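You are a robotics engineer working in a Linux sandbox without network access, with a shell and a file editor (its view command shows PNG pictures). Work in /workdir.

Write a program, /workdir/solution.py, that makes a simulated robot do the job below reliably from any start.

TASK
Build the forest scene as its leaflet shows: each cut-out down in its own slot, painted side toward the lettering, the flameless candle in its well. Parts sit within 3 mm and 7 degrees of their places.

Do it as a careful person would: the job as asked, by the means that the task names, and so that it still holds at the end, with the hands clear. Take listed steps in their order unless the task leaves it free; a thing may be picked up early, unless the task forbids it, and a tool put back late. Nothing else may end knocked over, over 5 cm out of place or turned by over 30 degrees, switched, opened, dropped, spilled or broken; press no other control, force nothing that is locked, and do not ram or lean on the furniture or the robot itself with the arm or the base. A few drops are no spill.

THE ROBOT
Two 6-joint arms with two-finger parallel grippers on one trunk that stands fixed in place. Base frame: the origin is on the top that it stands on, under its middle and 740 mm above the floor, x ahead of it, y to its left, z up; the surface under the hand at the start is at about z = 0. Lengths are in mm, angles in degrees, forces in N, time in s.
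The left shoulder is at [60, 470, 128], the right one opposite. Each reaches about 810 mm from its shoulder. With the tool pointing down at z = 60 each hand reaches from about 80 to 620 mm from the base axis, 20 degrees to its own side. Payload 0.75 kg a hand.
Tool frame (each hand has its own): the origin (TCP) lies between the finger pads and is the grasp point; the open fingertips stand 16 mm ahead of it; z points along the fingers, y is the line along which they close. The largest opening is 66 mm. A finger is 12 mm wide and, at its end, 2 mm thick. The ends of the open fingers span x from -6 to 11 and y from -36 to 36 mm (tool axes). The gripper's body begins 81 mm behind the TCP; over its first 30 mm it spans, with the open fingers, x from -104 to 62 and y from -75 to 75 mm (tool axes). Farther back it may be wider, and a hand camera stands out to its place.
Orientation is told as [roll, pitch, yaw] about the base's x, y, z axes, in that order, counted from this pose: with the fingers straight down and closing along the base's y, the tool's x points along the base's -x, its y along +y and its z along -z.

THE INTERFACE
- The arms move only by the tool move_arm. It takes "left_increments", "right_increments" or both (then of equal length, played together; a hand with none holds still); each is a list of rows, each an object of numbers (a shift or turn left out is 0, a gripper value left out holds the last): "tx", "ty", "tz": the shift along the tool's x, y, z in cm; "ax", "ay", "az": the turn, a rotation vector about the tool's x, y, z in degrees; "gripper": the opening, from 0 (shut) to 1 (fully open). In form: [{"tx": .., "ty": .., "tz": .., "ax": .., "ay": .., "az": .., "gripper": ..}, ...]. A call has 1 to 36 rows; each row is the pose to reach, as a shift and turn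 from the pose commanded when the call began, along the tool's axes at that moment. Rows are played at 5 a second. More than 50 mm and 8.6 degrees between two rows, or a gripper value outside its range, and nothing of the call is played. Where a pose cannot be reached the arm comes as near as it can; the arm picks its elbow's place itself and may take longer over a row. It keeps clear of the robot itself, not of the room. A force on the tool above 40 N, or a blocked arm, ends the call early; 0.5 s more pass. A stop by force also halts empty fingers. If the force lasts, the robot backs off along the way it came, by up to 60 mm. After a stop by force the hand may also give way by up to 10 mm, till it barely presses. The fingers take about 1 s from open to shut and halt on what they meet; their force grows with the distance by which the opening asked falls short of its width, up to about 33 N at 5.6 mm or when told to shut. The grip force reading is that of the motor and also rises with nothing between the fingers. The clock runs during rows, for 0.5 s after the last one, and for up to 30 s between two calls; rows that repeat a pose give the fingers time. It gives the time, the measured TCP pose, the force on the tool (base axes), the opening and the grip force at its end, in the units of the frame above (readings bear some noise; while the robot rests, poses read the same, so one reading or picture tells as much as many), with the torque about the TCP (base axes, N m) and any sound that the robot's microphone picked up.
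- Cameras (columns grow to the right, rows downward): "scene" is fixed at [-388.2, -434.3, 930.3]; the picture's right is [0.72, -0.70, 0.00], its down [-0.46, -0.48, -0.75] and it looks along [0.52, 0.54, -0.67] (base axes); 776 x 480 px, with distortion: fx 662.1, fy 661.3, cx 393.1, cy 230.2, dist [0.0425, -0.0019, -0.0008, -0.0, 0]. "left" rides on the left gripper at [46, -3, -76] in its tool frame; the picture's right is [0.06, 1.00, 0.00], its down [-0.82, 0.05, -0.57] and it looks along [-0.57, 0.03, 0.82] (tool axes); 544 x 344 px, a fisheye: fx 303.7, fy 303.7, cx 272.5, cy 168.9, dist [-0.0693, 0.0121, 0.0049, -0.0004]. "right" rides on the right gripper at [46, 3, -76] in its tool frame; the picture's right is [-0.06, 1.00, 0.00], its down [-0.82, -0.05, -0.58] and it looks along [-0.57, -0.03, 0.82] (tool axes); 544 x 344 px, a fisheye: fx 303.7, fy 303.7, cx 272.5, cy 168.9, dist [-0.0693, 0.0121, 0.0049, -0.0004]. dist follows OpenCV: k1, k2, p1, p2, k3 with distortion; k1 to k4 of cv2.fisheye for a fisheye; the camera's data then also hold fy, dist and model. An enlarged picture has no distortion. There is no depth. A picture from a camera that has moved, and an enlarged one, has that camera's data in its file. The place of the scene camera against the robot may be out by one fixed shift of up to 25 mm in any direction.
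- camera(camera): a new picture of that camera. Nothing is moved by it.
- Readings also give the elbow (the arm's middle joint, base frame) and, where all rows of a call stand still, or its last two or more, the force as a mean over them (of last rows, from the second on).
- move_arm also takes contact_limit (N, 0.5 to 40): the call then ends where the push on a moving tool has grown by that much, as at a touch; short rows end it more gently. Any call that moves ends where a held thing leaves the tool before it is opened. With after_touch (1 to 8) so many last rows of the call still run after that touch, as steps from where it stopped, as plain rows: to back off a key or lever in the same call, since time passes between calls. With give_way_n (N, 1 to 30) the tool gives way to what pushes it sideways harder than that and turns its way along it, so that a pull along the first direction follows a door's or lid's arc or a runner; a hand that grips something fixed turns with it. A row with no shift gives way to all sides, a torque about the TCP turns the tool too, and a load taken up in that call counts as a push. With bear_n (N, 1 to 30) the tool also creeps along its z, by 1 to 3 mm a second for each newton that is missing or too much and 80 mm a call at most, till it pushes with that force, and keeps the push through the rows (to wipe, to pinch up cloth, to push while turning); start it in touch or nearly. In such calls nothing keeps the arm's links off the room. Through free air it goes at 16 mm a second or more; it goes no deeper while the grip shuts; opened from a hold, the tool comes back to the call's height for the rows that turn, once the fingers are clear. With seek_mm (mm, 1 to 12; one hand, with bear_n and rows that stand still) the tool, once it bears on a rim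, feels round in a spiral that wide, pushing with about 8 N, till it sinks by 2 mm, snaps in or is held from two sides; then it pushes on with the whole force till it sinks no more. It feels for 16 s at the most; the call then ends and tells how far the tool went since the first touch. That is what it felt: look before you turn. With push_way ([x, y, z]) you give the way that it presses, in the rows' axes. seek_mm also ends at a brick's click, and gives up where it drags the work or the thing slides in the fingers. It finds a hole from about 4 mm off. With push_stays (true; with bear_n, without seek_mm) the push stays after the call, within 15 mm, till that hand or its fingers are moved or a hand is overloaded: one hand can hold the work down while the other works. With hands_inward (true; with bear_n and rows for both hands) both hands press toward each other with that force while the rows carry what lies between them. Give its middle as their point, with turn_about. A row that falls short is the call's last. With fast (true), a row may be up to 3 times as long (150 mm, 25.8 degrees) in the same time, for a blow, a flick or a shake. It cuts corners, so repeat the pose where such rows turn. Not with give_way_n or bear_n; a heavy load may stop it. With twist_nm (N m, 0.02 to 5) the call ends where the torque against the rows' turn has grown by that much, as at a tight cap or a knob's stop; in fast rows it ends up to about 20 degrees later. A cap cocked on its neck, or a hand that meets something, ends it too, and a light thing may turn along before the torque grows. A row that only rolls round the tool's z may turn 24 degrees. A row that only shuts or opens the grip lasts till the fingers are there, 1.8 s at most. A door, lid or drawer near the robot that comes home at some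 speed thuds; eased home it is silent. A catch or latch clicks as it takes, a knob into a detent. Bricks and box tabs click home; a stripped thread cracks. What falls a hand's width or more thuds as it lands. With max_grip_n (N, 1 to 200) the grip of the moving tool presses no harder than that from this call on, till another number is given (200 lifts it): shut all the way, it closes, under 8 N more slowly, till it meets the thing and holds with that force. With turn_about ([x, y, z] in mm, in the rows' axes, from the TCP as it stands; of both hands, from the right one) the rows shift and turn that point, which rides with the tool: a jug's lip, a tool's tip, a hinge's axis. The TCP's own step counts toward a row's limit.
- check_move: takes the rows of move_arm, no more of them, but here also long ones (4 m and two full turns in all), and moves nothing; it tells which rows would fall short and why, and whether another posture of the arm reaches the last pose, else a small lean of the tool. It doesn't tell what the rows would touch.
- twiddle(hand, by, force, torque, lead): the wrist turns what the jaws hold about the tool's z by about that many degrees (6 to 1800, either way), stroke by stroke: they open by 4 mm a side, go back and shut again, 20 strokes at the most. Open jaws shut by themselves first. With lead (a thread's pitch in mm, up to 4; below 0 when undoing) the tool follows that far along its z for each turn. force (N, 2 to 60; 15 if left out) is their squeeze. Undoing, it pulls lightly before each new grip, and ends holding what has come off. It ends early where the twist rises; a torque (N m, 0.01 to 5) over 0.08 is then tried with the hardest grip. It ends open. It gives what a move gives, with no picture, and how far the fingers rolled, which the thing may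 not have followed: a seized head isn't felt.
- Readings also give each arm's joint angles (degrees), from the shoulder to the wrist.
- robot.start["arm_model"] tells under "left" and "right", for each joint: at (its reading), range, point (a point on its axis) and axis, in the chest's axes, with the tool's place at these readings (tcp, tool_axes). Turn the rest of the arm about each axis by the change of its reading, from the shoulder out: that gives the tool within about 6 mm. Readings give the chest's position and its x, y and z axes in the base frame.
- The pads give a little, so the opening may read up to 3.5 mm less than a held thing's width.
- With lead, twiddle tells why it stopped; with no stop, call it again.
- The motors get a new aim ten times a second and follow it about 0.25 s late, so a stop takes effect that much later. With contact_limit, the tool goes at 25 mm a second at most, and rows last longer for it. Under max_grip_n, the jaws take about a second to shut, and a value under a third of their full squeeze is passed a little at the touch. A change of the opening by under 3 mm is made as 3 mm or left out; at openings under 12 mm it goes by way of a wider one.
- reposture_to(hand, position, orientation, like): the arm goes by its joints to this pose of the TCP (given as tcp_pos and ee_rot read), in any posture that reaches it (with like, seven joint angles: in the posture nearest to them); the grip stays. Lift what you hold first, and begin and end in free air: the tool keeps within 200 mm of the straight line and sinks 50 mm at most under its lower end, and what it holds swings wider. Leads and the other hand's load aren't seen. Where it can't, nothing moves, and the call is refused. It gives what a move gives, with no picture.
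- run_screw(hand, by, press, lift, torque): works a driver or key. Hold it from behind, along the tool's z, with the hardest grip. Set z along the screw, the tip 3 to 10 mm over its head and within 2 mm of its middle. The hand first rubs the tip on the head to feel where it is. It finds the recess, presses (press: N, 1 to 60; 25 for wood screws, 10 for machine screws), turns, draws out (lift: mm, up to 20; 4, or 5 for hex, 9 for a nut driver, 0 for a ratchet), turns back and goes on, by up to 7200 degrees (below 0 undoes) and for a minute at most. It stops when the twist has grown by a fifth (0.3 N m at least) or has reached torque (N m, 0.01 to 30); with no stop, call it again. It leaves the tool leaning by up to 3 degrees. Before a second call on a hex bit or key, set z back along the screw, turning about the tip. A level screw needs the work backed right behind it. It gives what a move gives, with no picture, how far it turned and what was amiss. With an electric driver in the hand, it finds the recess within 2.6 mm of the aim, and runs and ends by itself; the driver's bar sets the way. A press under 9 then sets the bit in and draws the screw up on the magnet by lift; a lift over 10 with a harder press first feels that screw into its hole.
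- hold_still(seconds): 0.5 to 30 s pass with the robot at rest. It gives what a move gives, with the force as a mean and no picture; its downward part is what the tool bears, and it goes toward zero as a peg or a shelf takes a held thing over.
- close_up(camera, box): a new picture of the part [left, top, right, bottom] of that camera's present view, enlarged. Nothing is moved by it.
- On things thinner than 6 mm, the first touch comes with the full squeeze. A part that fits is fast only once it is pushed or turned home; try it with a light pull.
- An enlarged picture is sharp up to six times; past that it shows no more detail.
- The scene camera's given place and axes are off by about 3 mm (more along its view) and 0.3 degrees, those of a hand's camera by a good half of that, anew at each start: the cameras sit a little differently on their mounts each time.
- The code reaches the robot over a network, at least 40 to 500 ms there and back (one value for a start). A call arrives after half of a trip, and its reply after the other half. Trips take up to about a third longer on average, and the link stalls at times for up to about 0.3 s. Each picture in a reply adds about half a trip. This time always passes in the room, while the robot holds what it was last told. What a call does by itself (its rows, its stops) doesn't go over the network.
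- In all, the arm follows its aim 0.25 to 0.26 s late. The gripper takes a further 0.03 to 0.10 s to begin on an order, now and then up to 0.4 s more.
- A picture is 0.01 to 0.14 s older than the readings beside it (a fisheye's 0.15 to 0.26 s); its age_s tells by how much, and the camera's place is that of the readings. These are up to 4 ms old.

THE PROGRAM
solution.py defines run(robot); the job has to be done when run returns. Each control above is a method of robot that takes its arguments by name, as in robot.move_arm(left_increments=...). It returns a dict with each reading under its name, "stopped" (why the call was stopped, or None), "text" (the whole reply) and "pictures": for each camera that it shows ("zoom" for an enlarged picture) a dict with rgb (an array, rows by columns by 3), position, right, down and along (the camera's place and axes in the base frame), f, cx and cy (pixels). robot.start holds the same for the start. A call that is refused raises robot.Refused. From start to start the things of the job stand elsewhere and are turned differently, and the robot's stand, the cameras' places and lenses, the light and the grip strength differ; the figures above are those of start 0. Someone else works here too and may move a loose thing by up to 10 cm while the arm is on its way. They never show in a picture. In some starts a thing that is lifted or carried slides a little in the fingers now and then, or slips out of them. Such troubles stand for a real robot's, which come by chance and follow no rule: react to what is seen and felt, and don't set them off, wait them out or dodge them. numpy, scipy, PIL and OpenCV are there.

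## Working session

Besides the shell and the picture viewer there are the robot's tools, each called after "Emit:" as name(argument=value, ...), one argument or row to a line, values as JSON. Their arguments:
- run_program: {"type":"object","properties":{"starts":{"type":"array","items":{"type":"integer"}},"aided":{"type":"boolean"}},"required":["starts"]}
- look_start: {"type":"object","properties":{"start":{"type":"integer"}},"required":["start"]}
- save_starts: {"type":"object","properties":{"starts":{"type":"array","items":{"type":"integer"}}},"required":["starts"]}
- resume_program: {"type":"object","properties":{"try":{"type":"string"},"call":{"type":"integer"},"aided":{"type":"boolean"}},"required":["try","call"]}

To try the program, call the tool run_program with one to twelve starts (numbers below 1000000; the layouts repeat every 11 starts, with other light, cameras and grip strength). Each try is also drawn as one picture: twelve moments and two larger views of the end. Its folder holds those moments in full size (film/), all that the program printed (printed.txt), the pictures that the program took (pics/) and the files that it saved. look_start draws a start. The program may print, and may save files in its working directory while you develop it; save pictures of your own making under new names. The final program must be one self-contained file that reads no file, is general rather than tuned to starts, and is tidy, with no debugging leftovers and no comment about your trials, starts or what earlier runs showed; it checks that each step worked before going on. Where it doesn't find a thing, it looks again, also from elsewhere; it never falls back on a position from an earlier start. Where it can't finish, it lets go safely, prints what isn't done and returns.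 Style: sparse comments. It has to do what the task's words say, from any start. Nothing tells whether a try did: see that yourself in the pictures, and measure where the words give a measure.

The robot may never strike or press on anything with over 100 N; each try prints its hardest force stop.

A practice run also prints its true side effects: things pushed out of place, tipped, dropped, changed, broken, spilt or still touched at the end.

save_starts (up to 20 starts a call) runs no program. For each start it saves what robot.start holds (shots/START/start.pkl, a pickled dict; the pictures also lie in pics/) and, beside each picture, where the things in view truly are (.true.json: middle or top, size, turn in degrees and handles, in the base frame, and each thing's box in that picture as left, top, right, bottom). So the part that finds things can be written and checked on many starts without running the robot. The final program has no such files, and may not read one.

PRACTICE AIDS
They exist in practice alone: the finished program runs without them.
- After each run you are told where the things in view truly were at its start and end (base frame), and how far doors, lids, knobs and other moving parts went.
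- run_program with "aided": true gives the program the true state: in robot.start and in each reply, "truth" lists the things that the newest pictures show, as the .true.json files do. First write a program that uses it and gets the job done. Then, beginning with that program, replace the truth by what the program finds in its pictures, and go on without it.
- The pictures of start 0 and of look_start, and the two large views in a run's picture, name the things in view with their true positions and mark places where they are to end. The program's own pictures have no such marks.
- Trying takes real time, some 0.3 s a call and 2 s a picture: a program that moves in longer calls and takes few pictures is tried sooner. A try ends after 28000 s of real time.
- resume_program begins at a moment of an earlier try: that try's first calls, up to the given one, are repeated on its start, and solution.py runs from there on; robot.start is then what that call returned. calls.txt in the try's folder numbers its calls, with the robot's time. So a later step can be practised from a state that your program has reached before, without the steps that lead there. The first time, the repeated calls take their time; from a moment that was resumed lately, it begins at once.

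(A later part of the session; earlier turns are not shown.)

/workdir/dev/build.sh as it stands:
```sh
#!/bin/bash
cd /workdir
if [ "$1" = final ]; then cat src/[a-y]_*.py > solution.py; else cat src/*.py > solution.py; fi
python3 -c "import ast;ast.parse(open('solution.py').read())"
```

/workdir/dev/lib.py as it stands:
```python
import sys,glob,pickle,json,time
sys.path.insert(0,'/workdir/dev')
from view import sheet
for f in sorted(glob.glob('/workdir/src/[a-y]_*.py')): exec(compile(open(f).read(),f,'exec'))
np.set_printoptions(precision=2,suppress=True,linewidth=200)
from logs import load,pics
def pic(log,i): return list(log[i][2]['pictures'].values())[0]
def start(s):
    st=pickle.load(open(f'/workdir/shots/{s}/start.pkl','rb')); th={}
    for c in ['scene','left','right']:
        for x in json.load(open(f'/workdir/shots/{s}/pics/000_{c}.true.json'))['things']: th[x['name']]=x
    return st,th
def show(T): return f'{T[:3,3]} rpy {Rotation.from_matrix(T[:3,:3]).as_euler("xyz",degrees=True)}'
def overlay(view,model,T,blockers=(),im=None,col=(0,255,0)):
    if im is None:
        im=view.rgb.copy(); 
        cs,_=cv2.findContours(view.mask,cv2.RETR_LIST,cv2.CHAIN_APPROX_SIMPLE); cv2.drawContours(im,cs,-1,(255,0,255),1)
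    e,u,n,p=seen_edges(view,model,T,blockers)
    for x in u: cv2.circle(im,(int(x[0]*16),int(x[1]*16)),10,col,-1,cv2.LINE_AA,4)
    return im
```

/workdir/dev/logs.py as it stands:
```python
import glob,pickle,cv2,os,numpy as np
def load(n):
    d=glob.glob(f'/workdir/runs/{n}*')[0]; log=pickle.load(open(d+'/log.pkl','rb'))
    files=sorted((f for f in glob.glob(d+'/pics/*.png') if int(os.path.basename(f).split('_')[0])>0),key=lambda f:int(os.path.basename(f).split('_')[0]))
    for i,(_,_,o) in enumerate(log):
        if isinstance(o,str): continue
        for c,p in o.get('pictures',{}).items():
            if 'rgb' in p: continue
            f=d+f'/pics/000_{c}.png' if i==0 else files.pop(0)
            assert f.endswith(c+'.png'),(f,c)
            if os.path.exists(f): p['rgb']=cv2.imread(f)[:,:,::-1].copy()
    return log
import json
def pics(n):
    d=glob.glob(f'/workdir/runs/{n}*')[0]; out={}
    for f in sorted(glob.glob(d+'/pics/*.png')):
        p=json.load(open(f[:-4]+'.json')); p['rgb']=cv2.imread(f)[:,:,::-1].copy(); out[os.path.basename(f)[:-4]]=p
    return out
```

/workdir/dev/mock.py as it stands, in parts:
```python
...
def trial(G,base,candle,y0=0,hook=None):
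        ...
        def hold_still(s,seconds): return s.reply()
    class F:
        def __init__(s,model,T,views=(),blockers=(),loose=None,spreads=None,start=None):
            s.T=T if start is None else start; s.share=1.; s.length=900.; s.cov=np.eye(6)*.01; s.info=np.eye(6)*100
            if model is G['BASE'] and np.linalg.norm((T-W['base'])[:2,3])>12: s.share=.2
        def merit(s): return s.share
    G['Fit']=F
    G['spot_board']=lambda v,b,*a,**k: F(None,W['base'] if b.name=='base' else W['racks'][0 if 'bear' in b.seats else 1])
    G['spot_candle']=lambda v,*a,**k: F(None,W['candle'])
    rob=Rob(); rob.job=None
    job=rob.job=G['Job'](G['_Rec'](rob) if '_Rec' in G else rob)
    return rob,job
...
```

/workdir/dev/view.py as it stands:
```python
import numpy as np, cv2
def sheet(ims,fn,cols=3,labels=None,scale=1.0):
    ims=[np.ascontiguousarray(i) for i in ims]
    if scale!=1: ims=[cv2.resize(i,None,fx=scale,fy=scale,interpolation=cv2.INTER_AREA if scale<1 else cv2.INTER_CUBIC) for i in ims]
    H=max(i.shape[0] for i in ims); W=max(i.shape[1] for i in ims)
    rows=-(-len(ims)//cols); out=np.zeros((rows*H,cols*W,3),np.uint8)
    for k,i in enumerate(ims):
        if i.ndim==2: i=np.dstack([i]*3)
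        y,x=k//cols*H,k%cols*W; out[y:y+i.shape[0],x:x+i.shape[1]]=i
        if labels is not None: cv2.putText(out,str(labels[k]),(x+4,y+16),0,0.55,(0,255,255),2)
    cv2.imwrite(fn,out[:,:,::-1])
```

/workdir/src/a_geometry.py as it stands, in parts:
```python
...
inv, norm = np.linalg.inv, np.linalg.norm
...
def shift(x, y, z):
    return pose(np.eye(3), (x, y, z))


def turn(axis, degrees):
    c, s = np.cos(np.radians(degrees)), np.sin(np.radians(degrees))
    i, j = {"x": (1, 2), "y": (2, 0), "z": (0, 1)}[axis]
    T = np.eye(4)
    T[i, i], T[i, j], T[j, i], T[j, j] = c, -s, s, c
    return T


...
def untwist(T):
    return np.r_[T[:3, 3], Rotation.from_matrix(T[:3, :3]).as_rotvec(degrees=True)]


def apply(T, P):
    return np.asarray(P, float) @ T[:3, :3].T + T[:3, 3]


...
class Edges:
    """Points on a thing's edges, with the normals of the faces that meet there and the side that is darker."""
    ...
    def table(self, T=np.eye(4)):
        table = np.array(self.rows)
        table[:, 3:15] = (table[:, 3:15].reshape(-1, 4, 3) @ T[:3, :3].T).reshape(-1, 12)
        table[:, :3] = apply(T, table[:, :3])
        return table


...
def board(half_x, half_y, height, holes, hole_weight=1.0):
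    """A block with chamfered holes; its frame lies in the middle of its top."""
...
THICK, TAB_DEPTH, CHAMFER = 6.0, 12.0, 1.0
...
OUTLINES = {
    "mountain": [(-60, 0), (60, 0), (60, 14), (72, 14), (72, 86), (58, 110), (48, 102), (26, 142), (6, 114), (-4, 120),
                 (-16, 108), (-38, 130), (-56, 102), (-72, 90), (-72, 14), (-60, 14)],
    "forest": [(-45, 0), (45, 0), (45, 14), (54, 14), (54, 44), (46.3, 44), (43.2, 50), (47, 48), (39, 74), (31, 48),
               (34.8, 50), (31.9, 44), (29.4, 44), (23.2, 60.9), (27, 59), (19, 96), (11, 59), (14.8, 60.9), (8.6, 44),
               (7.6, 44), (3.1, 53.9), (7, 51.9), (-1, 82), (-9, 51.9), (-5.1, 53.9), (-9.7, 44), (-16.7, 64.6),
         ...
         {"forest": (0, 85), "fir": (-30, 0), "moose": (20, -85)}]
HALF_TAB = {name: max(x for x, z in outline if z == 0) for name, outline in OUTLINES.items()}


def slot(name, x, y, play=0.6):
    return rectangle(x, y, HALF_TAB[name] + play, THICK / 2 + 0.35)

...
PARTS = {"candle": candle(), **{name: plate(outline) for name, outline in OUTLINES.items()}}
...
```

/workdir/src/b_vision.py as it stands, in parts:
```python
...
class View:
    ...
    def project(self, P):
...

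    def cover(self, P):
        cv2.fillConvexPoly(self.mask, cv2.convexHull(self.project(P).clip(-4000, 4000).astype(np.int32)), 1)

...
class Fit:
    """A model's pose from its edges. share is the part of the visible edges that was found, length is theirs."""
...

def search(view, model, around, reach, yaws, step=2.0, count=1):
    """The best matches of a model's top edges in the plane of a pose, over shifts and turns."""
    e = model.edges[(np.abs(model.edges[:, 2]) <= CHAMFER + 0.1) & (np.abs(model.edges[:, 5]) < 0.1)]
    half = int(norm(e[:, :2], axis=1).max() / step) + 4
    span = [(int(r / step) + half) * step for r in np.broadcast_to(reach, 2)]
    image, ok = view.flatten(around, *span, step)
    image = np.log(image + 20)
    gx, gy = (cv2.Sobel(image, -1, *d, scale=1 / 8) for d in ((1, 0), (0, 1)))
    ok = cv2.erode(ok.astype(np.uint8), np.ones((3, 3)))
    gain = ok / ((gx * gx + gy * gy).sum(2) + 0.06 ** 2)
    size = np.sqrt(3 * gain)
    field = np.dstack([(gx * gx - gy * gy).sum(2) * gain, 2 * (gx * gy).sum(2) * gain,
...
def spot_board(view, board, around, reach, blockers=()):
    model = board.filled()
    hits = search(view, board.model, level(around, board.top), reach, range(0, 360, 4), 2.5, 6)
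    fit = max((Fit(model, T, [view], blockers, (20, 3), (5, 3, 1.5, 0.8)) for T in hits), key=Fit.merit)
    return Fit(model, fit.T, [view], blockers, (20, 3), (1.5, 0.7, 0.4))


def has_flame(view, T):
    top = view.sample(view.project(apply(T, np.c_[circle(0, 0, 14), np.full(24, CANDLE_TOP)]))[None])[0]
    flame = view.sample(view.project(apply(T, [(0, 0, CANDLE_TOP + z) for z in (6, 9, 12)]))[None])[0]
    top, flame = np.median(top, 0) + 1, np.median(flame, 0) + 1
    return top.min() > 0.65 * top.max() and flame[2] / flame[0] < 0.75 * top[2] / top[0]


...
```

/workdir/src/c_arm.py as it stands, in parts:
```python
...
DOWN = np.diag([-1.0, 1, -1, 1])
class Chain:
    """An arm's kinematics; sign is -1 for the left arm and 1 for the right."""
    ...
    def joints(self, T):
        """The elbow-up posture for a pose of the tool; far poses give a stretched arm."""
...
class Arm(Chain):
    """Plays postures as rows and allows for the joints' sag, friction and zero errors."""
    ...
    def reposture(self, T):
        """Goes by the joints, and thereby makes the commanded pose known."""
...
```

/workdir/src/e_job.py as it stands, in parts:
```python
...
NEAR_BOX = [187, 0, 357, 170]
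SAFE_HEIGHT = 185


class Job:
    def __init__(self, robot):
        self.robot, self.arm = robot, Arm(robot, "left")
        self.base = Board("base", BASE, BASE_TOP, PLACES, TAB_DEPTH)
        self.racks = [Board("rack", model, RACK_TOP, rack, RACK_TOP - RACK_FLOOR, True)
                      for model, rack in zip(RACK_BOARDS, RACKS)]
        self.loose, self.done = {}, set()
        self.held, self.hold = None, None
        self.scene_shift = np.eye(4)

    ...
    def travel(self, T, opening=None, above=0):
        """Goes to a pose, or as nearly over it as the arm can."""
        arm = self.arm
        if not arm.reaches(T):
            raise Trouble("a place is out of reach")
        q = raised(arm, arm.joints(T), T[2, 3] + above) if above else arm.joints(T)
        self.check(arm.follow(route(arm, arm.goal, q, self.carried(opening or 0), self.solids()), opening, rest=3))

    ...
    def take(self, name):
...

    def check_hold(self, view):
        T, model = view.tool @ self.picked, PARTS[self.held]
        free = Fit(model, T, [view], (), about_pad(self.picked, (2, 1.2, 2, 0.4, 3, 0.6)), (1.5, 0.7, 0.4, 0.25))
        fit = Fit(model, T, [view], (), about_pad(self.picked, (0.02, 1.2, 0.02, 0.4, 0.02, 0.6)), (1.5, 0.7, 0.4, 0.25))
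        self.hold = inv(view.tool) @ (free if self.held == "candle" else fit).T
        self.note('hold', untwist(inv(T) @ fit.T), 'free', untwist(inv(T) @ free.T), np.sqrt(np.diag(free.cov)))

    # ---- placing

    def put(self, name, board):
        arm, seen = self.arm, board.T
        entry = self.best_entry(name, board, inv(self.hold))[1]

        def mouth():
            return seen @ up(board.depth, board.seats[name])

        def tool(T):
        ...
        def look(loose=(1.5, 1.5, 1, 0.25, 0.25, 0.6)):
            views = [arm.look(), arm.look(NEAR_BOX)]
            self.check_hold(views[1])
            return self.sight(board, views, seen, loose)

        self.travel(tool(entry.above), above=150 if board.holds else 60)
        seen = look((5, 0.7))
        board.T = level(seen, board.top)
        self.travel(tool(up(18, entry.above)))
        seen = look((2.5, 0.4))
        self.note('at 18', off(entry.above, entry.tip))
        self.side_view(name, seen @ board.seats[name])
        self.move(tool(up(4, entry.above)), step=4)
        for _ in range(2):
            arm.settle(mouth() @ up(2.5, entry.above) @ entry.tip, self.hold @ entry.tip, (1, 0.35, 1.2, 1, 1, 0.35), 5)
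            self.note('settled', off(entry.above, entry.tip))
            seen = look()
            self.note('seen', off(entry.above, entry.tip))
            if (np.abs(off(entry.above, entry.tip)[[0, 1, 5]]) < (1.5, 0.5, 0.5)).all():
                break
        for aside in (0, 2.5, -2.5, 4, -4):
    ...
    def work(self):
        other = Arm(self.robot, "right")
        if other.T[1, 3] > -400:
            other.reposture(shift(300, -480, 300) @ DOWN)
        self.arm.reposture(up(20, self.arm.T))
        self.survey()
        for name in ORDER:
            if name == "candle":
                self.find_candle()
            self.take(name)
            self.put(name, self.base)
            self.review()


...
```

View /tmp/s.png

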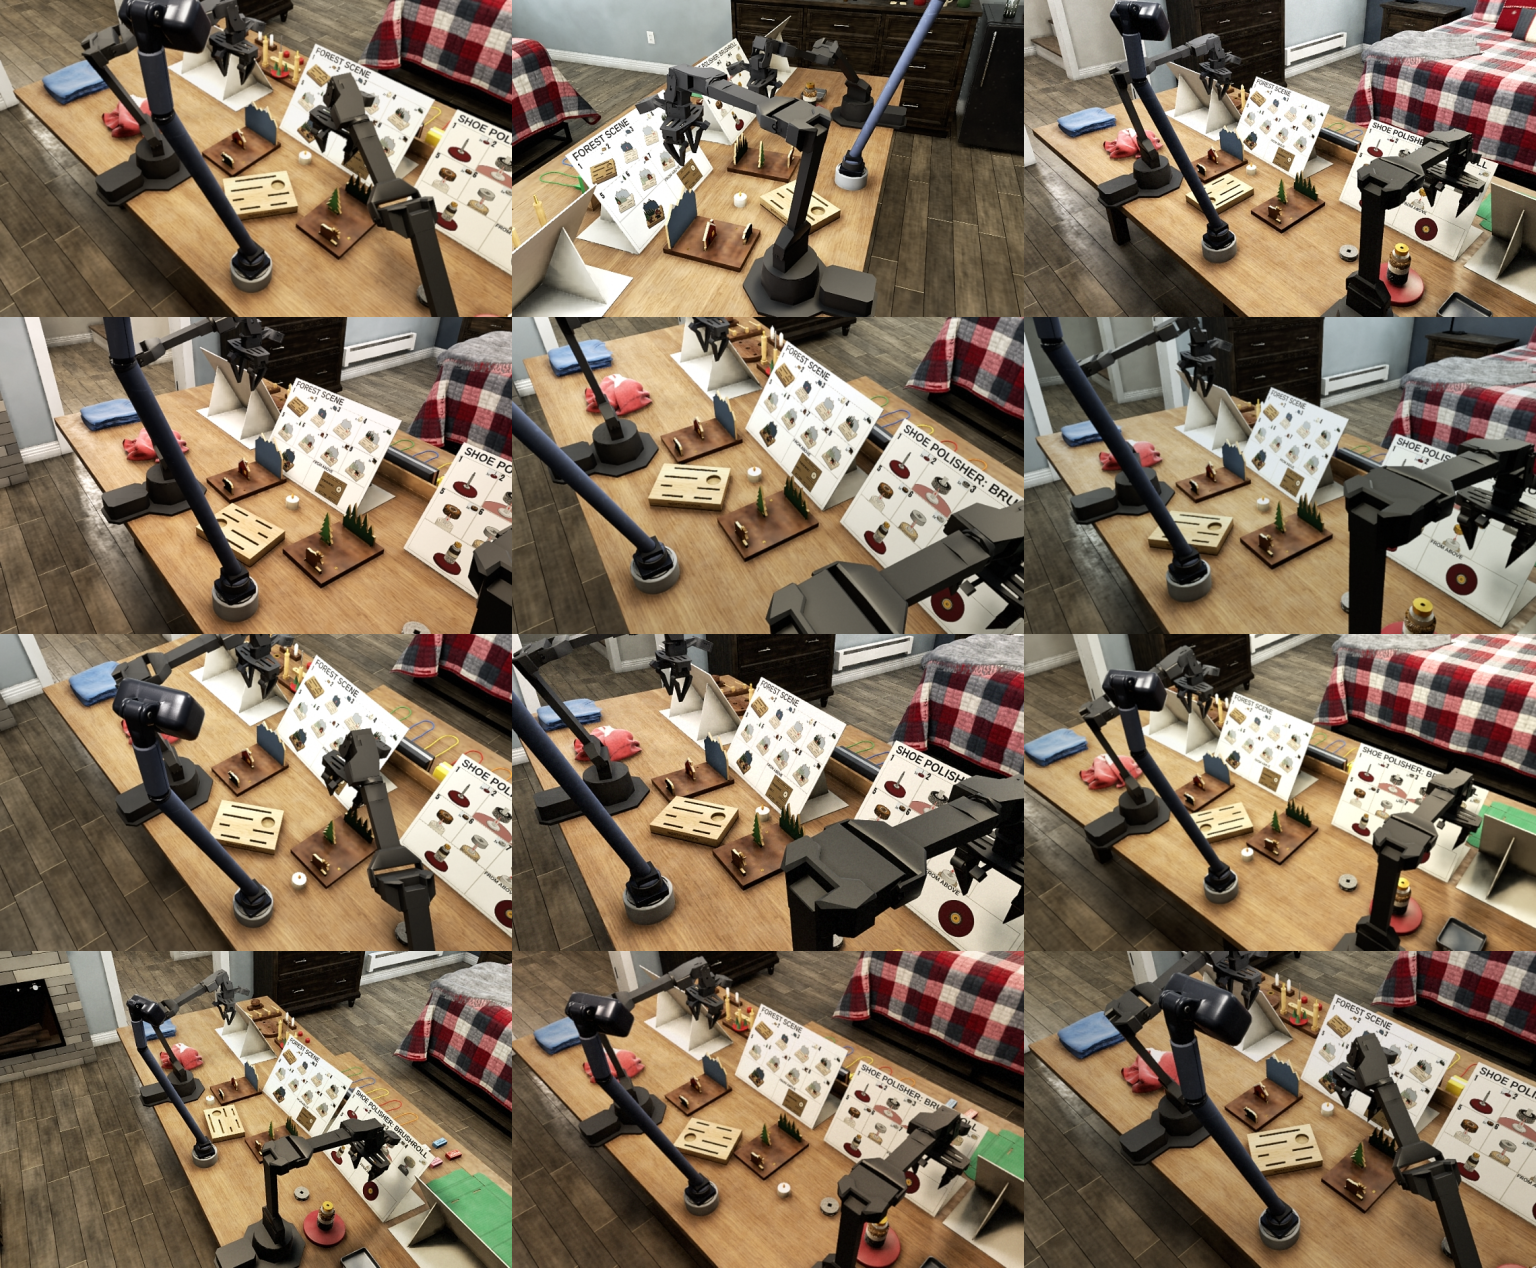

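```bash
cd /workdir && for s in 1 3 6; do echo "--- $s"; grep -E '====|dipped|at end|\] upright  ?\[|\] home \[|!!|REFUSED' runs/017_start$s/debug.txt | cut -c1-110 | awk '{printf "%s\n",$0}' | sed -E 's/ +/ /g' | paste -sd' ' | sed 's/\(\[[0-9]*\] ====\)/\n\1/g' | cut -c1-520; done; awk '{print $1,$2,$3,$4,$5,$6,$7,$8}' runs/017_start3/calls.txt | sed -n 1,16p
```

```text
--- 1

[11] ==== mountain grasp [ 3.50 0.00 92.00] [ 0.00 0.00 0.00] cpu 0.2 F [8, -5, 6]  [32] dipped 0 [ 0.47 0.71 -5.68 -0.09 -0.02 -0.11] F [0, -2, 6]  [33] at end [ 3.59 0.91 -0.77 0.15 -0.35 -0.06] F [-5, 14, -4]  [34] upright [ 1.86 0.31 -1.57 -0.32 -0.45 -0.06] F [2, -15, 0]  [37] home [ 0.28 1.30 0.12 0.07 -0.18 0.05] F [1, -6, 14]  
[48] ==== candle grasp [ 4.58 0.00 30.44] [ 0.00 8.00 0.00] cpu 1.1 F [-9, 7, -5]  [73] dipped 0 [ -0.45 0.38 -0.66 0.27 -0.00 0.12] F [0, 4, 22]  [74] dipped 2.5 [ 0.48 1.37 -5.58 -0.38 -0.07 0.18] F [2, 15, 0]  [77] home [ -1.18 0.22 2.83 -0.17 -0.26 -0.02] F [0, -1, 20]  
[86] ==== forest grasp [-21.51 0.00 84.72] [ 0.00 -27.00 0.00] cpu 0.2 F [4, -11, 5]  [112] dipped 0 [ -1.98 1.14 -2.91 0.41 0.34 -0.19] F [2, -2, 12]  [113] at end [ -0.76 0.43 2.14 0.30 -0.04 -0.22] F [8, -15, 2]  [114] upright [ -1.10 0.95 2.18 0.19 0.34 -0.14] F [-6, 9, 2]  [117] home [ 0.27 2.24 6.63 0.33 0.23 0.03] F [-4, 13, 14]  
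[126] ==== fir grasp [ 3.50 0.00 78.00] [ 0.00 0.00 0.00] cpu 0.4 F [4, -10, 7]  [147] dipped 0 [ 0.34 0.31 -3.84 0.10 0.16 0.12] F [2, -2, 6]  [148] at end [ 3.31 1.06 -0.11 -0.06 -0.44 0.02] F [-9, 14, -1]  [149] upright [ 0.19 0.71 1.06 0.09 -0.25 0.12] F [5, -11, -1]  [152] home [ -0.60 0.52 2.01 0.10 -0.13 0.10] F [4, -6, 15]  
[160] ==== cabin grasp [ -0.86 0.00 62.69] [ 0.00 -18.00 180.00] cpu 0.3 F [4, -11, 5]  [186] dipped 0 [ -0.40 0.18 -3.45 0.22 0.03 0.19] F [0, -1, 8]  [187] at end [ -2.56 0.30 1.31 0.11 0.14 0.18] F [2, -14, -2]  [188] upright [ -0.42 0.06 0.38 -0.20 0.23 -0.21] F [1, 12, 0]  [191] home [ -0.45 0.54 1.16 -0.02 0.32 -0.02] F [-4, 0, 12]  
[199] ==== moose grasp [ -2.20 0.00 49.53] [ 0.00 18.00 0.00] cpu 0.5 F [-3, 8, -8]  [220] dipped 0 [ -0.14 -0.01 -3.74 0.06 0.17 0.00] F [1, 0, 8]  [221] at end [ -1.58 0.07 1.28 0.02 0.30 0.04] F [6, -14, -3]  [222] upright [ -0.27 -0.37 0.78 0.11 0.18 -0.42] F [-4, 9, 0]  [225] home [ -2.32 1.15 5.61 0.31 0.77 -0.08] F [-4, 4, 18]  
[234] ==== bear grasp [ 0.50 0.00 45.00] [ 0.00 0.00 180.00] cpu 0.4 F [2, -3, -9]  [257] dipped 0 [ -0.21 -0.13 -4.57 0.01 -0.24 0.06] F [0, -1, 7]  [258] at end [ 3.88 0.23 -0.18 -0.04 -0.56 -0.13] F [-10, 10, 0]  [259] upright [ 1.74 0.66 0.47 -0.05 -0.27 -0.15] F [3, -12, -1]  [262] home [ -0.40 0.57 2.82 -0.04 0.12 -0.49] F [1, -2, 20] 
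--- 3

[10] ==== mountain grasp [ -3.50 0.00 92.00] [ 0.00 0.00 180.00] cpu 0.2 F [8, -4, 4]  [34] dipped 0 [ 0.38 0.90 -5.42 0.22 -0.13 -0.06] F [2, -2, 6]  [35] at end [ 2.34 0.72 -0.55 0.12 -0.44 -0.04] F [-2, 14, -3]  [36] upright [ 0.80 0.53 -0.80 0.08 -0.48 -0.21] F [0, -12, 2]  [39] home [ 0.22 0.52 1.61 0.22 -0.28 0.09] F [-1, -6, 15]  
[50] ==== candle grasp [ 4.58 0.00 30.44] [ 0.00 8.00 0.00] cpu 1.1 F [-8, 6, -3]  [76] dipped 0 [ 0.76 0.15 -4.87 0.08 -0.07 -0.12] F [1, -1, 7]  [79] home [ 0.03 -0.42 3.23 -0.27 0.38 0.31] F [2, 1, 16]  
[87] ==== forest grasp [-27.75 0.00 73.54] [ 0.00 27.00 180.00] cpu 0.2 F [3, -9, 3]  [112] dipped 0 [ -0.67 0.66 -6.29 0.25 -0.08 -0.04] F [0, -3, 6]  [113] at end [ 0.15 0.54 -0.42 0.22 -0.28 -0.08] F [-4, 15, -1]  [114] upright [ -0.59 0.97 -1.63 0.27 -0.24 -0.03] F [5, -18, -1]  [117] home [ 0.24 1.13 2.64 0.01 0.00 -0.21] F [1, -9, 15]  
[125] ==== fir grasp [ -3.50 0.00 78.00] [ 0.00 0.00 180.00] cpu 0.2 F [2, -11, 7]  [149] dipped 0 [ 0.42 -0.20 -4.58 -0.09 0.03 -0.01] F [-1, -1, 6]  [150] at end [ -2.48 -0.35 1.41 -0.10 0.33 -0.02] F [4, -14, 0]  [151] upright [ -0.47 0.61 0.04 0.12 0.14 0.19] F [-5, 11, -2]  [154] home [ 0.04 -0.05 1.80 -0.04 0.32 0.24] F [-1, 0, 10]  
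[162] ==== cabin grasp [ -0.86 0.00 62.69] [ 0.00 -18.00 180.00] cpu 0.2 F [4, -10, 3]  [197] dipped 0 [ 1.21 -0.29 -3.51 -0.03 -0.04 0.02] F [0, 0, 8]  [198] at end [ -2.32 0.22 1.74 0.04 0.37 0.18] F [6, -12, -3]  [199] upright [ -1.26 -0.16 2.07 0.30 0.40 0.14] F [-2, 6, -4]  [202] home [ 0.40 -0.02 1.97 0.25 0.04 0.14] F [-2, 2, 13]  
[210] ==== moose grasp [ -2.20 0.00 49.53] [ 0.00 18.00 0.00] cpu 0.3 F [0, 7, -8]  [240] dipped 0 [ -1.17 0.63 -4.08 0.00 0.26 -0.06] F [0, -1, 8]  [241] at end [ -1.80 0.72 2.92 -0.10 0.44 -0.10] F [4, -15, -3]  [242] upright [ -0.65 0.23 0.48 -0.17 0.20 -0.31] F [-3, 8, -1]  [245] home [ -0.46 0.09 2.79 -0.18 0.20 -0.24] F [1, 2, 16]  
[254] ==== bear grasp [ 0.50 0.00 45.00] [ 0.00 0.00 180.00] cpu 0.3 F [3, -2, -8]  [281] dipped 0 [ 0.56 0.14 -4.43 0.15 0.27 0.18] F [0, 0, 7]  [282] at end [ -1.61 0.60 0.41 0.15 0.26 0.19] F [4, -15, -1]  [283] upright [ -0.51 0.06 -0.26 0.27 0.16 0.04] F [-4, 9, -2]  [286] home [ -0.86 0.35 2.06 0.09 0.67 -0.02] F [-2, -1, 13] 
--- 6

[11] ==== mountain grasp [ 3.50 0.00 92.00] [ 0.00 0.00 0.00] cpu 0.2 F [8, -5, 6]  [32] dipped 0 [ 1.03 0.29 -5.06 0.16 0.19 0.14] F [1, 0, 5]  [33] at end [ 2.34 0.68 1.23 0.23 -0.49 0.16] F [9, -13, 0]  [34] upright [ 0.76 -0.26 -1.03 0.06 0.07 -0.06] F [-4, 6, -5]  [37] home [ 1.41 -0.11 1.49 -0.02 -0.36 -0.24] F [0, 0, 11]  
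[48] ==== candle grasp [ 4.58 0.00 30.44] [ 0.00 8.00 0.00] cpu 1.2 F [-3, 16, -5] 
1 1.1 s reposture_to    
2 1.7 s camera    
3 12.7 s move_arm    
4 13.3 s camera    
5 18.7 s move_arm    
6 19.2 s camera    
7 25.6 s move_arm    
8 26.2 s camera    
9 31.7 s move_arm    
10 32.2 s camera    
11 40.8 s move_arm    
12 41.3 s camera    
13 44.5 s move_arm    
14 45.0 s camera    
15 47.0 s move_arm    
16 48.5 s move_arm    
```

```bash
cd /workdir && sed -n '/\[48\] ====/,/\[86\] ====/p' runs/017_start1/debug.txt | grep -v 'fit\[' | cut -c1-190 | head -24; cat > /tmp/a.py <<'E'
import sys; sys.path.insert(0,'/workdir/dev')
from logs import load
from view import sheet
log=load('017_start1')
def pic(i): return list(log[i][2]['pictures'].values())[0]['rgb']
idx=[i for i,(a,k,o) in enumerate(log) if a=='close_up' and k['camera']=='left' and 50<i<80]
print(idx)
sheet([pic(i) for i in idx],'/tmp/s.png',4,idx,scale=0.6)
E
python3 /tmp/a.py
```

```text
[48] ==== candle grasp [  4.58   0.00  30.44] [  0.00   8.00   0.00] cpu 1.1 F [-9, 7, -5] 
[55] rack hold [  0.24  -0.58   0.63  -0.01  -0.06   0.23] F [-4, 4, 3] 
[57] hold [ -0.00  -0.52   0.00   0.01   0.00   0.00] free [ -0.06  -0.52   0.12   0.01   0.10   0.00] [  0.27   0.22   0.68   0.38   0.61   0.59] F [0, -1, -10] 
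[60] hold [ -0.00  -0.48  -0.00  -0.02   0.00  -0.01] free [ -0.16  -0.50  -2.48  -0.03   0.44  -0.01] [  0.27   0.21   0.59   0.38   0.61   0.59] F [2, -4, -5] 
[63] hold [ -0.00  -0.25  -0.00   0.01   0.00  -0.01] free [ -0.18  -0.39  -2.54  -0.08   1.06   0.01] [  0.28   0.21   0.63   0.38   0.61   0.59] F [0, 0, 7] 
[63] at 18 [ -0.50  -1.43  17.03   0.11  -0.08  -0.13] F [0, 0, 7] T -0 -1 foot 16 tilt 1 base [115.0, 198.0] 147.0
[70] settled [ -0.43   0.39   2.46  -0.01  -0.02  -0.05] F [-1, 1, 6] 
[72] hold [ -0.00  -0.29  -0.00  -0.01   0.00  -0.01] free [ -0.22  -0.42  -2.66  -0.08   1.04  -0.00] [  0.27   0.21   0.60   0.37   0.61   0.59] F [-1, 1, 6] 
[72] seen [ -0.41   0.19   2.33  -0.03   0.03  -0.04] F [-1, 1, 6] T -1 0 foot 1 tilt 1 base [115.0, 198.0] 147.0
[73] dipped 0 [ -0.45   0.38  -0.66   0.27  -0.00   0.12] F [0, 4, 22] 
[74] dipped 2.5 [  0.48   1.37  -5.58  -0.38  -0.07   0.18] F [2, 15, 0] 
[76] hold [  0.00  -0.38   0.00  -0.03   0.00  -0.01] free [  0.21  -0.40  -2.80  -0.09   0.34  -0.02] [  0.27   0.21   0.60   0.37   0.61   0.59] F [2, 15, 0] 
[76] upright seen [ -1.09   0.39   8.35   0.14  -1.08   0.30] F [2, 15, 0] T 0 2 foot -7 tilt 1 base [115.0, 198.0] 147.0
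[77] home [ -1.18   0.22   2.83  -0.17  -0.26  -0.02] F [0, -1, 20] 
[79] hold [  0.00  -0.32   0.00  -0.01  -0.00  -0.01] free [  0.63  -0.29  -2.87  -0.04  -0.47   0.01] [  0.26   0.22   0.65   0.38   0.61   0.59] F [0, -1, 20] 
[79] home seen [ -0.44   0.09   2.74  -0.15  -1.14  -0.06] F [0, -1, 20] T 0 1 foot -12 tilt 0 base [115.0, 198.0] 147.0
[86] ==== forest grasp [-21.51   0.00  84.72] [  0.00 -27.00   0.00] cpu 0.2 F [4, -11, 5] 
[57, 60, 63, 72, 76, 79]
```

View /tmp/s.png

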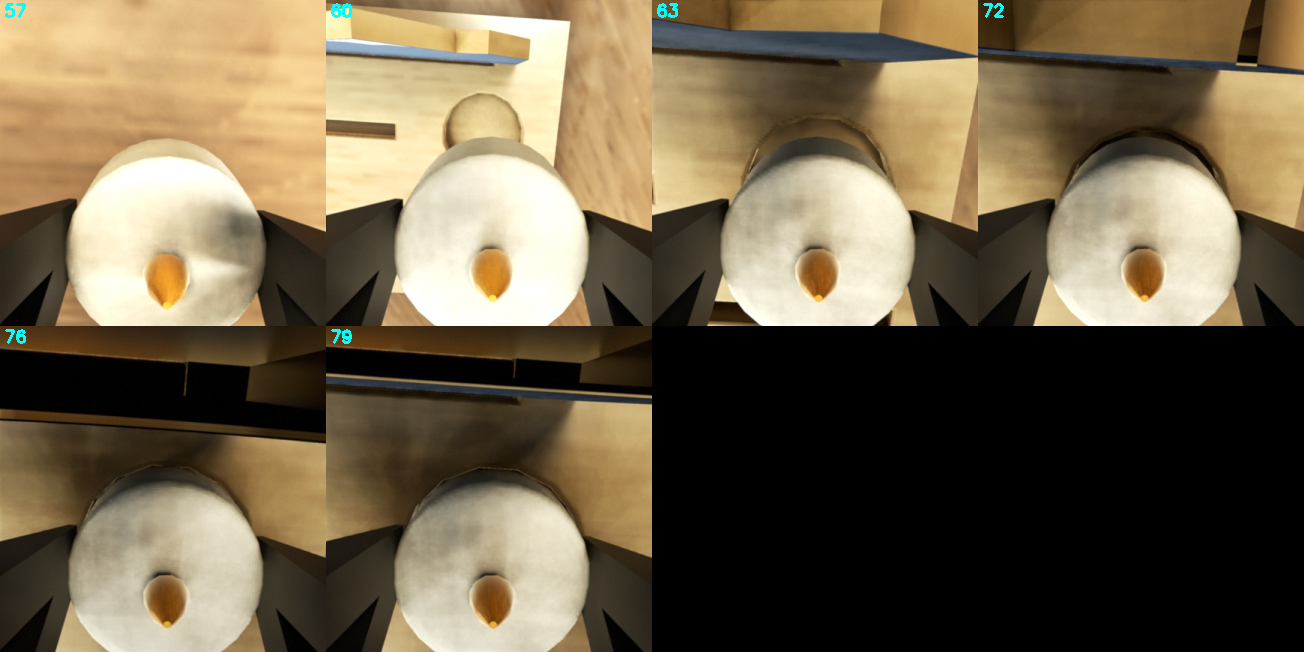

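```bash
cd /workdir && python3 - <<'E'
import re
p='src/b_vision.py'; s=open(p).read()
s=s.replace('''def search(view, model, around, reach, yaws, step=2.0, count=1):
    """The best matches of a model's top edges in the plane of a pose, over shifts and turns."""
    e = model.edges[(np.abs(model.edges[:, 2]) <= CHAMFER + 0.1) & (np.abs(model.edges[:, 5]) < 0.1)]
''','''def search(view, edges, around, reach, yaws, step=2.0, count=1):
    """The best matches of the edges at z = 0 in the plane of a pose, over shifts and turns."""
    e = edges[(np.abs(edges[:, 2]) <= CHAMFER + 0.1) & (np.abs(edges[:, 5]) < 0.1)]
''')
s=s.replace("search(view, board.model, level","search(view, board.model.edges, level")
s=s.replace('''def has_flame(''','''def spot_plate(view, name, T, reach, turns, blockers=()):
    """A cut-out near a pose, shifted and turned in its own plane."""
    side = np.sign(apply(inv(T), view.eye)[1])
    face = shift(0, side * THICK / 2, MIDDLE[name]) @ turn("x", -side * 90)
    hits = search(view, Edges(PARTS[name].edges).table(inv(face)), T @ face, reach, turns, 1.5, 4)
    fit = max((Fit(PARTS[name], hit @ inv(face), [view], blockers, (15, 3), (3, 1.5, 0.8)) for hit in hits), key=Fit.merit)
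    return Fit(PARTS[name], fit.T, [view], blockers, (15, 3), (1.5, 0.7, 0.4))


def has_flame(''')
s=s.replace('''    def cover(self, P):''','''    def box(self, P, radius):
        """The square of the picture that holds a ball around a point."""
        half = min(radius * self.data["f"] / norm(P - self.eye), self.size[1] / 2 - 1)
        u = self.project(P).clip(half, self.size - half)
        return [*(u - half), *(u + half)]

    def cover(self, P):''')
open(p,'w').write(s)
p='src/a_geometry.py'; s=open(p).read()
s=s.replace('''for name, outline in OUTLINES.items()}


def slot''','''for name, outline in OUTLINES.items()}
MIDDLE = {name: max(z for x, z in outline) / 2 for name, outline in OUTLINES.items()}


def slot''')
open(p,'w').write(s)
p='src/e_job.py'; s=open(p).read()
s=s.replace('''SAFE_HEIGHT = 185
''','''SAFE_HEIGHT = 185
STATION = shift(280, 170, 290)
WATCH = shift(250, -400, 420) @ turn("z", 88) @ turn("y", -20) @ DOWN @ shift(-46, 0, 77)
''')
s=s.replace('''self.robot, self.arm = robot, Arm(robot, "left")''','''self.robot, self.arm, self.watcher = robot, Arm(robot, "left"), Arm(robot, "right")''')
s=s.replace('''        other = Arm(self.robot, "right")
        if other.T[1, 3] > -400:
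            other.reposture(shift(300, -480, 300) @ DOWN)
''','''        self.watcher.reposture(WATCH)
''')
s=s.replace('''    # ---- placing
''','''    def inspect(self):
        """Shows a cut-out's bare side to the other hand's camera, which sees how it sits in the fingers."""
        name = self.held
        self.travel(STATION @ turn("z", 180 * (self.hold[1, 1] > 0)) @ DOWN)
        whole, T = self.watcher.look(), self.arm.T @ self.hold
        for reach in (70, 10):
            view = self.watcher.look(whole.box(apply(T, (0, 0, MIDDLE[name] + 15)), MIDDLE[name] + 30 + reach))
            fit = spot_plate(view, name, T, reach, range(-15, 16, 3))
            T = fit.T
        self.check_hold(self.arm.look(NEAR_BOX))
        self.note('station seen', fit.share, untwist(inv(self.arm.T @ self.hold) @ T))

    # ---- placing
''')
s=s.replace('''            self.take(name)
''','''            self.take(name)
            if name != "candle":
                self.inspect()
''')
s=s.replace("        self.side_view(name, seen @ board.seats[name])\n","")
open(p,'w').write(s)
E
cat > /tmp/a.py <<'E'
exec(open('/workdir/dev/lib.py').read())
c=Chain(1); print(c.joints(WATCH), show(WATCH)); c=Chain(-1); print(c.joints(STATION@DOWN),c.joints(STATION@turn('z',180)@DOWN))
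E
python3 /tmp/a.py; sed -i "s/G\['spot_candle'\]=/G['spot_plate']=lambda v,n,T,*a,**k: F(None,T)\n    G['spot_candle']=/" dev/mock.py; python3 dev/mock.py && dev/build.sh
```

```text
[ 20.53 -24.46  89.75  19.18 105.89 -60.75] [ 252.43 -330.48  363.38] rpy [-180.   20.  -92.]
[ 53.75   3.75  73.43  -0.   102.82  53.75] [  53.75    3.75   73.43   -0.    102.82 -126.25]
(184, 160, -36) ok 132 404 3.9
(115, 198, 147) ok 126 377 3.9
(136, 209, -50) ok 127 399 4.2
(177, 212, -38) ok 131 402 4.2
```

Emit:
run_program(
  starts=[2,7,8,9,10],
  aided=true,
)

```text
start 2: the program ran to its end; ended at 400 s after 276 calls; force stops 0; side effects: none; picture: runs/018_start2/film.png
truly, at the start (base frame, mm): slotted scene base middle [169.0, 214.0, 15.0], turned -179.0 degrees; mountain cut-out middle [375.0, 400.0, 77.0], turned -90.0 degrees; forest cut-out middle [375.0, 0.0, 58.0], turned -90.0 degrees; fir cut-out middle [290.0, 30.0, 59.0], turned -90.0 degrees; cabin cut-out middle [290.0, 415.0, 45.0], turned -90.0 degrees; moose cut-out middle [205.0, -22.0, 41.0], turned -90.0 degrees; bear cut-out middle [205.0, 372.0, 30.0], turned -90.0 degrees; flameless candle middle [356.0, 262.0, 23.0], turned 31.0 degrees; brass thumb nut middle [250.0, -440.0, 124.0], turned -60.0 degrees; clamping flange middle [250.0, -440.0, 109.0], turned -90.0 degrees; tan bristle ring middle [250.0, -440.0, 94.0], turned -90.0 degrees; buff middle [250.0, -440.0, 76.0], turned -90.0 degrees; black bristle ring middle [250.0, -440.0, 58.0], turned -90.0 degrees; black bristle ring middle [250.0, -440.0, 40.0], turned -90.0 degrees; brushroll stand middle [250.0, -440.0, 65.0], turned -90.0 degrees; brushroll leaflet middle [544.0, -300.0, 133.0], turned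 -90.0 degrees
truly, at the end (base frame, mm): slotted scene base middle [169.0, 214.0, 15.0], turned -179.0 degrees; mountain cut-out middle [170.0, 160.0, 89.0], turned -179.0 degrees; forest cut-out middle [202.0, 196.0, 70.0], turned -179.0 degrees; fir cut-out middle [231.0, 233.0, 71.0], turned -179.0 degrees; cabin cut-out middle [117.0, 231.0, 57.0], turned -179.0 degrees; moose cut-out middle [201.0, 268.0, 53.0], turned -179.0 degrees; bear cut-out middle [126.0, 267.0, 42.0], turned -179.0 degrees; flameless candle middle [112.0, 194.0, 41.0], turned -57.0 degrees; brass thumb nut middle [250.0, -440.0, 124.0], turned -60.0 degrees; clamping flange middle [250.0, -440.0, 109.0], turned -90.0 degrees; tan bristle ring middle [250.0, -440.0, 94.0], turned -90.0 degrees; buff middle [250.0, -440.0, 76.0], turned -90.0 degrees; black bristle ring middle [250.0, -440.0, 58.0], turned -90.0 degrees; black bristle ring middle [250.0, -440.0, 40.0], turned -90.0 degrees; frayed buff middle [255.0, -280.0, 9.0], turned -70.0 degrees; brushroll stand middle [250.0, -440.0, 65.0], turned -90.0 degrees

start 7: the program crashed; ended at 76 s after 29 calls; force stops 0; side effects: none; picture: runs/018_start7/film.png
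truly, at the start (base frame, mm): slotted scene base middle [204.0, 203.0, 15.0], turned -53.0 degrees; mountain cut-out middle [375.0, 400.0, 77.0], turned -90.0 degrees; forest cut-out middle [375.0, 0.0, 58.0], turned -90.0 degrees; fir cut-out middle [290.0, 30.0, 59.0], turned -90.0 degrees; cabin cut-out middle [290.0, 415.0, 45.0], turned -90.0 degrees; moose cut-out middle [205.0, -22.0, 41.0], turned -90.0 degrees; bear cut-out middle [205.0, 372.0, 30.0], turned -90.0 degrees; flameless candle middle [369.0, 129.0, 23.0], turned 76.0 degrees; brass thumb nut middle [250.0, -441.0, 124.0], turned -64.0 degrees; clamping flange middle [250.0, -440.0, 109.0], turned -90.0 degrees; tan bristle ring middle [250.0, -440.0, 94.0], turned -90.0 degrees; buff middle [250.0, -440.0, 76.0], turned -90.0 degrees; black bristle ring middle [250.0, -440.0, 58.0], turned -90.0 degrees; black bristle ring middle [250.0, -440.0, 40.0], turned -90.0 degrees; brushroll stand middle [250.0, -441.0, 65.0], turned -90.0 degrees; brushroll leaflet middle [544.0, -300.0, 133.0], turned -90.0 degrees
truly, at the end (base frame, mm): slotted scene base middle [204.0, 203.0, 15.0], turned -53.0 degrees; mountain cut-out middle [375.0, 400.0, 77.0], turned -90.0 degrees; forest cut-out middle [375.0, 0.0, 58.0], turned -90.0 degrees; fir cut-out middle [290.0, 30.0, 59.0], turned -90.0 degrees; cabin cut-out middle [290.0, 415.0, 45.0], turned -90.0 degrees; moose cut-out middle [205.0, -22.0, 41.0], turned -90.0 degrees; bear cut-out middle [205.0, 372.0, 30.0], turned -90.0 degrees; flameless candle middle [369.0, 129.0, 23.0], turned 76.0 degrees; brass thumb nut middle [250.0, -441.0, 124.0], turned -64.0 degrees; clamping flange middle [250.0, -440.0, 109.0], turned -90.0 degrees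; tan bristle ring middle [250.0, -440.0, 94.0], turned -90.0 degrees; frayed buff middle [255.0, -280.0, 9.0], turned -70.0 degrees; buff middle [250.0, -440.0, 76.0], turned -90.0 degrees; black bristle ring middle [250.0, -440.0, 58.0], turned -90.0 degrees; black bristle ring middle [250.0, -440.0, 40.0], turned -90.0 degrees; brushroll stand middle [250.0, -441.0, 65.0], turned -90.0 degrees
Traceback (most recent call last):
  File "solution.py", line 1223, in run
    _run(_Rec(robot))
    ~~~~^^^^^^^^^^^^^
  File "solution.py", line 1123, in run
    Job(robot).work()
    ~~~~~~~~~~~~~~~^^
  File "solution.py", line 1111, in work
    self.survey()
    ~~~~~~~~~~~^^
  File "solution.py", line 908, in survey
    view, T = self.find_board(board, rough[board].T if board.T is None else board.T, swing)
              ~~~~~~~~~~~~~~~^^^^^^^^^^^^^^^^^^^^^^^^^^^^^^^^^^^^^^^^^^^^^^^^^^^^^^^^^^^^^^
  File "solution.py", line 901, in find_board
    raise Trouble("the %s is not found" % board.name)
<run_path>.Trouble: the rack is not found

start 8: the program ran to its end; ended at 451 s after 300 calls; force stops 0; side effects: none; picture: runs/018_start8/film.png
truly, at the start (base frame, mm): slotted scene base middle [199.0, 203.0, 15.0], turned 150.0 degrees; mountain cut-out middle [375.0, 400.0, 77.0], turned -90.0 degrees; forest cut-out middle [375.0, 0.0, 58.0], turned -90.0 degrees; fir cut-out middle [290.0, 30.0, 59.0], turned -90.0 degrees; cabin cut-out middle [290.0, 415.0, 45.0], turned -90.0 degrees; moose cut-out middle [205.0, -22.0, 41.0], turned -90.0 degrees; bear cut-out middle [205.0, 372.0, 30.0], turned -90.0 degrees; flameless candle middle [147.0, 31.0, 23.0], turned 138.0 degrees; brass thumb nut middle [250.0, -440.0, 124.0], turned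 -64.0 degrees; clamping flange middle [250.0, -441.0, 109.0], turned -90.0 degrees; tan bristle ring middle [250.0, -441.0, 94.0], turned -90.0 degrees; buff middle [250.0, -440.0, 76.0], turned -90.0 degrees; black bristle ring middle [250.0, -441.0, 58.0], turned -90.0 degrees; black bristle ring middle [250.0, -441.0, 40.0], turned -90.0 degrees; brushroll stand middle [250.0, -440.0, 65.0], turned -90.0 degrees; brushroll leaflet middle [544.0, -300.0, 133.0], turned -90.0 degrees
truly, at the end (base frame, mm): slotted scene base middle [199.0, 203.0, 15.0], turned 150.0 degrees; mountain cut-out middle [172.0, 156.0, 89.0], turned 150.0 degrees; forest cut-out middle [218.0, 171.0, 70.0], turned 150.0 degrees; fir cut-out middle [262.0, 187.0, 71.0], turned 150.0 degrees; cabin cut-out middle [164.0, 244.0, 57.0], turned 150.0 degrees; moose cut-out middle [255.0, 233.0, 53.0], turned 150.0 degrees; bear cut-out middle [190.0, 271.0, 42.0], turned 150.0 degrees; flameless candle middle [141.0, 217.0, 41.0], turned 64.0 degrees; brass thumb nut middle [250.0, -440.0, 124.0], turned -64.0 degrees; clamping flange middle [250.0, -441.0, 109.0], turned -90.0 degrees; tan bristle ring middle [250.0, -441.0, 94.0], turned -90.0 degrees; buff middle [250.0, -440.0, 76.0], turned -90.0 degrees; black bristle ring middle [250.0, -441.0, 58.0], turned -90.0 degrees; black bristle ring middle [250.0, -441.0, 40.0], turned -90.0 degrees; frayed buff middle [255.0, -280.0, 9.0], turned -70.0 degrees; brushroll stand middle [250.0, -440.0, 65.0], turned -90.0 degrees

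start 9: the program crashed; ended at 77 s after 37 calls; force stops 0; side effects: none; picture: runs/018_start9/film.png
truly, at the start (base frame, mm): slotted scene base middle [145.0, 150.0, 15.0], turned 81.0 degrees; mountain cut-out middle [375.0, 350.0, 77.0], turned -90.0 degrees; forest cut-out middle [375.0, -50.0, 58.0], turned -90.0 degrees; fir cut-out middle [290.0, -20.0, 59.0], turned -90.0 degrees; cabin cut-out middle [290.0, 365.0, 45.0], turned -90.0 degrees; moose cut-out middle [205.0, -72.0, 41.0], turned -90.0 degrees; bear cut-out middle [205.0, 322.0, 30.0], turned -90.0 degrees; flameless candle middle [150.0, 326.0, 23.0], turned 110.0 degrees; brass thumb nut middle [250.0, -490.0, 124.0], turned -70.0 degrees; clamping flange middle [250.0, -490.0, 109.0], turned -90.0 degrees; tan bristle ring middle [250.0, -490.0, 94.0], turned -90.0 degrees; buff middle [250.0, -490.0, 76.0], turned -90.0 degrees; black bristle ring middle [250.0, -490.0, 58.0], turned -90.0 degrees; black bristle ring middle [250.0, -490.0, 40.0], turned -90.0 degrees; brushroll leaflet middle [544.0, -350.0, 133.0], turned -90.0 degrees; brushroll stand middle [250.0, -490.0, 65.0], turned -90.0 degrees
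truly, at the end (base frame, mm): slotted scene base middle [145.0, 150.0, 15.0], turned 81.0 degrees; mountain cut-out middle [420.0, 321.0, 77.0], turned -101.0 degrees; forest cut-out middle [375.0, -50.0, 58.0], turned -90.0 degrees; fir cut-out middle [290.0, -20.0, 59.0], turned -90.0 degrees; cabin cut-out middle [290.0, 365.0, 45.0], turned -90.0 degrees; moose cut-out middle [205.0, -72.0, 41.0], turned -90.0 degrees; bear cut-out middle [205.0, 322.0, 30.0], turned -90.0 degrees; flameless candle middle [150.0, 326.0, 23.0], turned 110.0 degrees; forest scene leaflet middle [525.0, 97.0, 133.0], turned -83.0 degrees; brass thumb nut middle [250.0, -490.0, 124.0], turned -70.0 degrees; clamping flange middle [250.0, -490.0, 109.0], turned -90.0 degrees; tan bristle ring middle [250.0, -490.0, 94.0], turned -90.0 degrees; buff middle [250.0, -490.0, 76.0], turned -90.0 degrees; black bristle ring middle [250.0, -490.0, 58.0], turned -90.0 degrees; frayed buff middle [255.0, -330.0, 9.0], turned -70.0 degrees; black bristle ring middle [250.0, -490.0, 40.0], turned -90.0 degrees
Traceback (most recent call last):
  File "solution.py", line 1223, in run
    _run(_Rec(robot))
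    ~~~~^^^^^^^^^^^^^
  File "solution.py", line 1123, in run
    Job(robot).work()
    ~~~~~~~~~~~~~~~^^
  File "solution.py", line 1117, in work
    self.inspect()
    ~~~~~~~~~~~~^^
  File "solution.py", line 1036, in inspect
    self.travel(STATION @ turn("z", 180 * (self.hold[1, 1] > 0)) @ DOWN)
    ~~~~~~~~~~~^^^^^^^^^^^^^^^^^^^^^^^^^^^^^^^^^^^^^^^^^^^^^^^^^^^^^^^^^
  File "solution.py", line 867, in travel
    self.check(arm.follow(route(arm, arm.goal, q, self.carried(opening or 0), self.solids()), opening, rest=3))
    ~~~~~~~~~~^^^^^^^^^^^^^^^^^^^^^^^^^^^^^^^^^^^^^^^^^^^^^^^^^^^^^^^^^^^^^^^^^^^^^^^^^^^^^^^^^^^^^^^^^^^^^^^^^
  File "solution.py", line 854, in check
    raise Trouble("the %s has slipped out of the fingers" % self.held)
<run_path>.Trouble: the mountain has slipped out of the fingers

start 10: the program crashed; ended at 327 s after 230 calls; force stops 0; side effects: scene moose is still touched; picture: runs/018_start10/film.png
truly, at the start (base frame, mm): slotted scene base middle [160.0, 173.0, 15.0], turned 117.0 degrees; mountain cut-out middle [375.0, 400.0, 77.0], turned -90.0 degrees; forest cut-out middle [375.0, 0.0, 58.0], turned -90.0 degrees; fir cut-out middle [290.0, 30.0, 59.0], turned -90.0 degrees; cabin cut-out middle [290.0, 415.0, 45.0], turned -90.0 degrees; moose cut-out middle [205.0, -22.0, 41.0], turned -90.0 degrees; bear cut-out middle [205.0, 372.0, 30.0], turned -90.0 degrees; flameless candle middle [198.0, -148.0, 23.0], turned -75.0 degrees; brass thumb nut middle [251.0, -439.0, 124.0], turned -152.0 degrees; clamping flange middle [251.0, -439.0, 109.0], turned -92.0 degrees; tan bristle ring middle [251.0, -439.0, 94.0], turned -92.0 degrees; buff middle [251.0, -439.0, 76.0], turned -91.0 degrees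; black bristle ring middle [251.0, -439.0, 58.0], turned -91.0 degrees; black bristle ring middle [251.0, -439.0, 40.0], turned -91.0 degrees; brushroll stand middle [251.0, -439.0, 65.0], turned -91.0 degrees; brushroll leaflet middle [544.0, -300.0, 133.0], turned -90.0 degrees
truly, at the end (base frame, mm): slotted scene base middle [160.0, 173.0, 15.0], turned 117.0 degrees; mountain cut-out middle [112.0, 148.0, 89.0], turned 117.0 degrees; forest cut-out middle [159.0, 136.0, 70.0], turned 117.0 degrees; fir cut-out middle [205.0, 127.0, 71.0], turned 117.0 degrees; cabin cut-out middle [152.0, 227.0, 57.0], turned 117.0 degrees; moose cut-out middle [221.0, 172.0, 221.0], turned 118.0 degrees; bear cut-out middle [205.0, 372.0, 30.0], turned -90.0 degrees; flameless candle middle [117.0, 216.0, 41.0], turned -123.0 degrees; brass thumb nut middle [251.0, -439.0, 124.0], turned -152.0 degrees; clamping flange middle [251.0, -439.0, 109.0], turned -92.0 degrees; tan bristle ring middle [251.0, -439.0, 94.0], turned -92.0 degrees; buff middle [251.0, -439.0, 76.0], turned -91.0 degrees; black bristle ring middle [251.0, -439.0, 58.0], turned -91.0 degrees; black bristle ring middle [251.0, -439.0, 40.0], turned -91.0 degrees; frayed buff middle [255.0, -280.0, 9.0], turned -70.0 degrees; brushroll stand middle [251.0, -439.0, 65.0], turned -91.0 degrees
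Traceback (most recent call last):
  File "solution.py", line 1223, in run
    _run(_Rec(robot))
    ~~~~^^^^^^^^^^^^^
  File "solution.py", line 1123, in run
    Job(robot).work()
    ~~~~~~~~~~~~~~~^^
  File "solution.py", line 1118, in work
    self.put(name, self.base)
    ~~~~~~~~^^^^^^^^^^^^^^^^^
  File "solution.py", line 1066, in put
    seen = look((5, 0.7))
  File "solution.py", line 1063, in look
    return self.sight(board, views, seen, loose)
           ~~~~~~~~~~^^^^^^^^^^^^^^^^^^^^^^^^^^^
  File "solution.py", line 954, in sight
    raise Trouble("the %s is not where it was" % board.name)
<run_path>.Trouble: the base is not where it was
```

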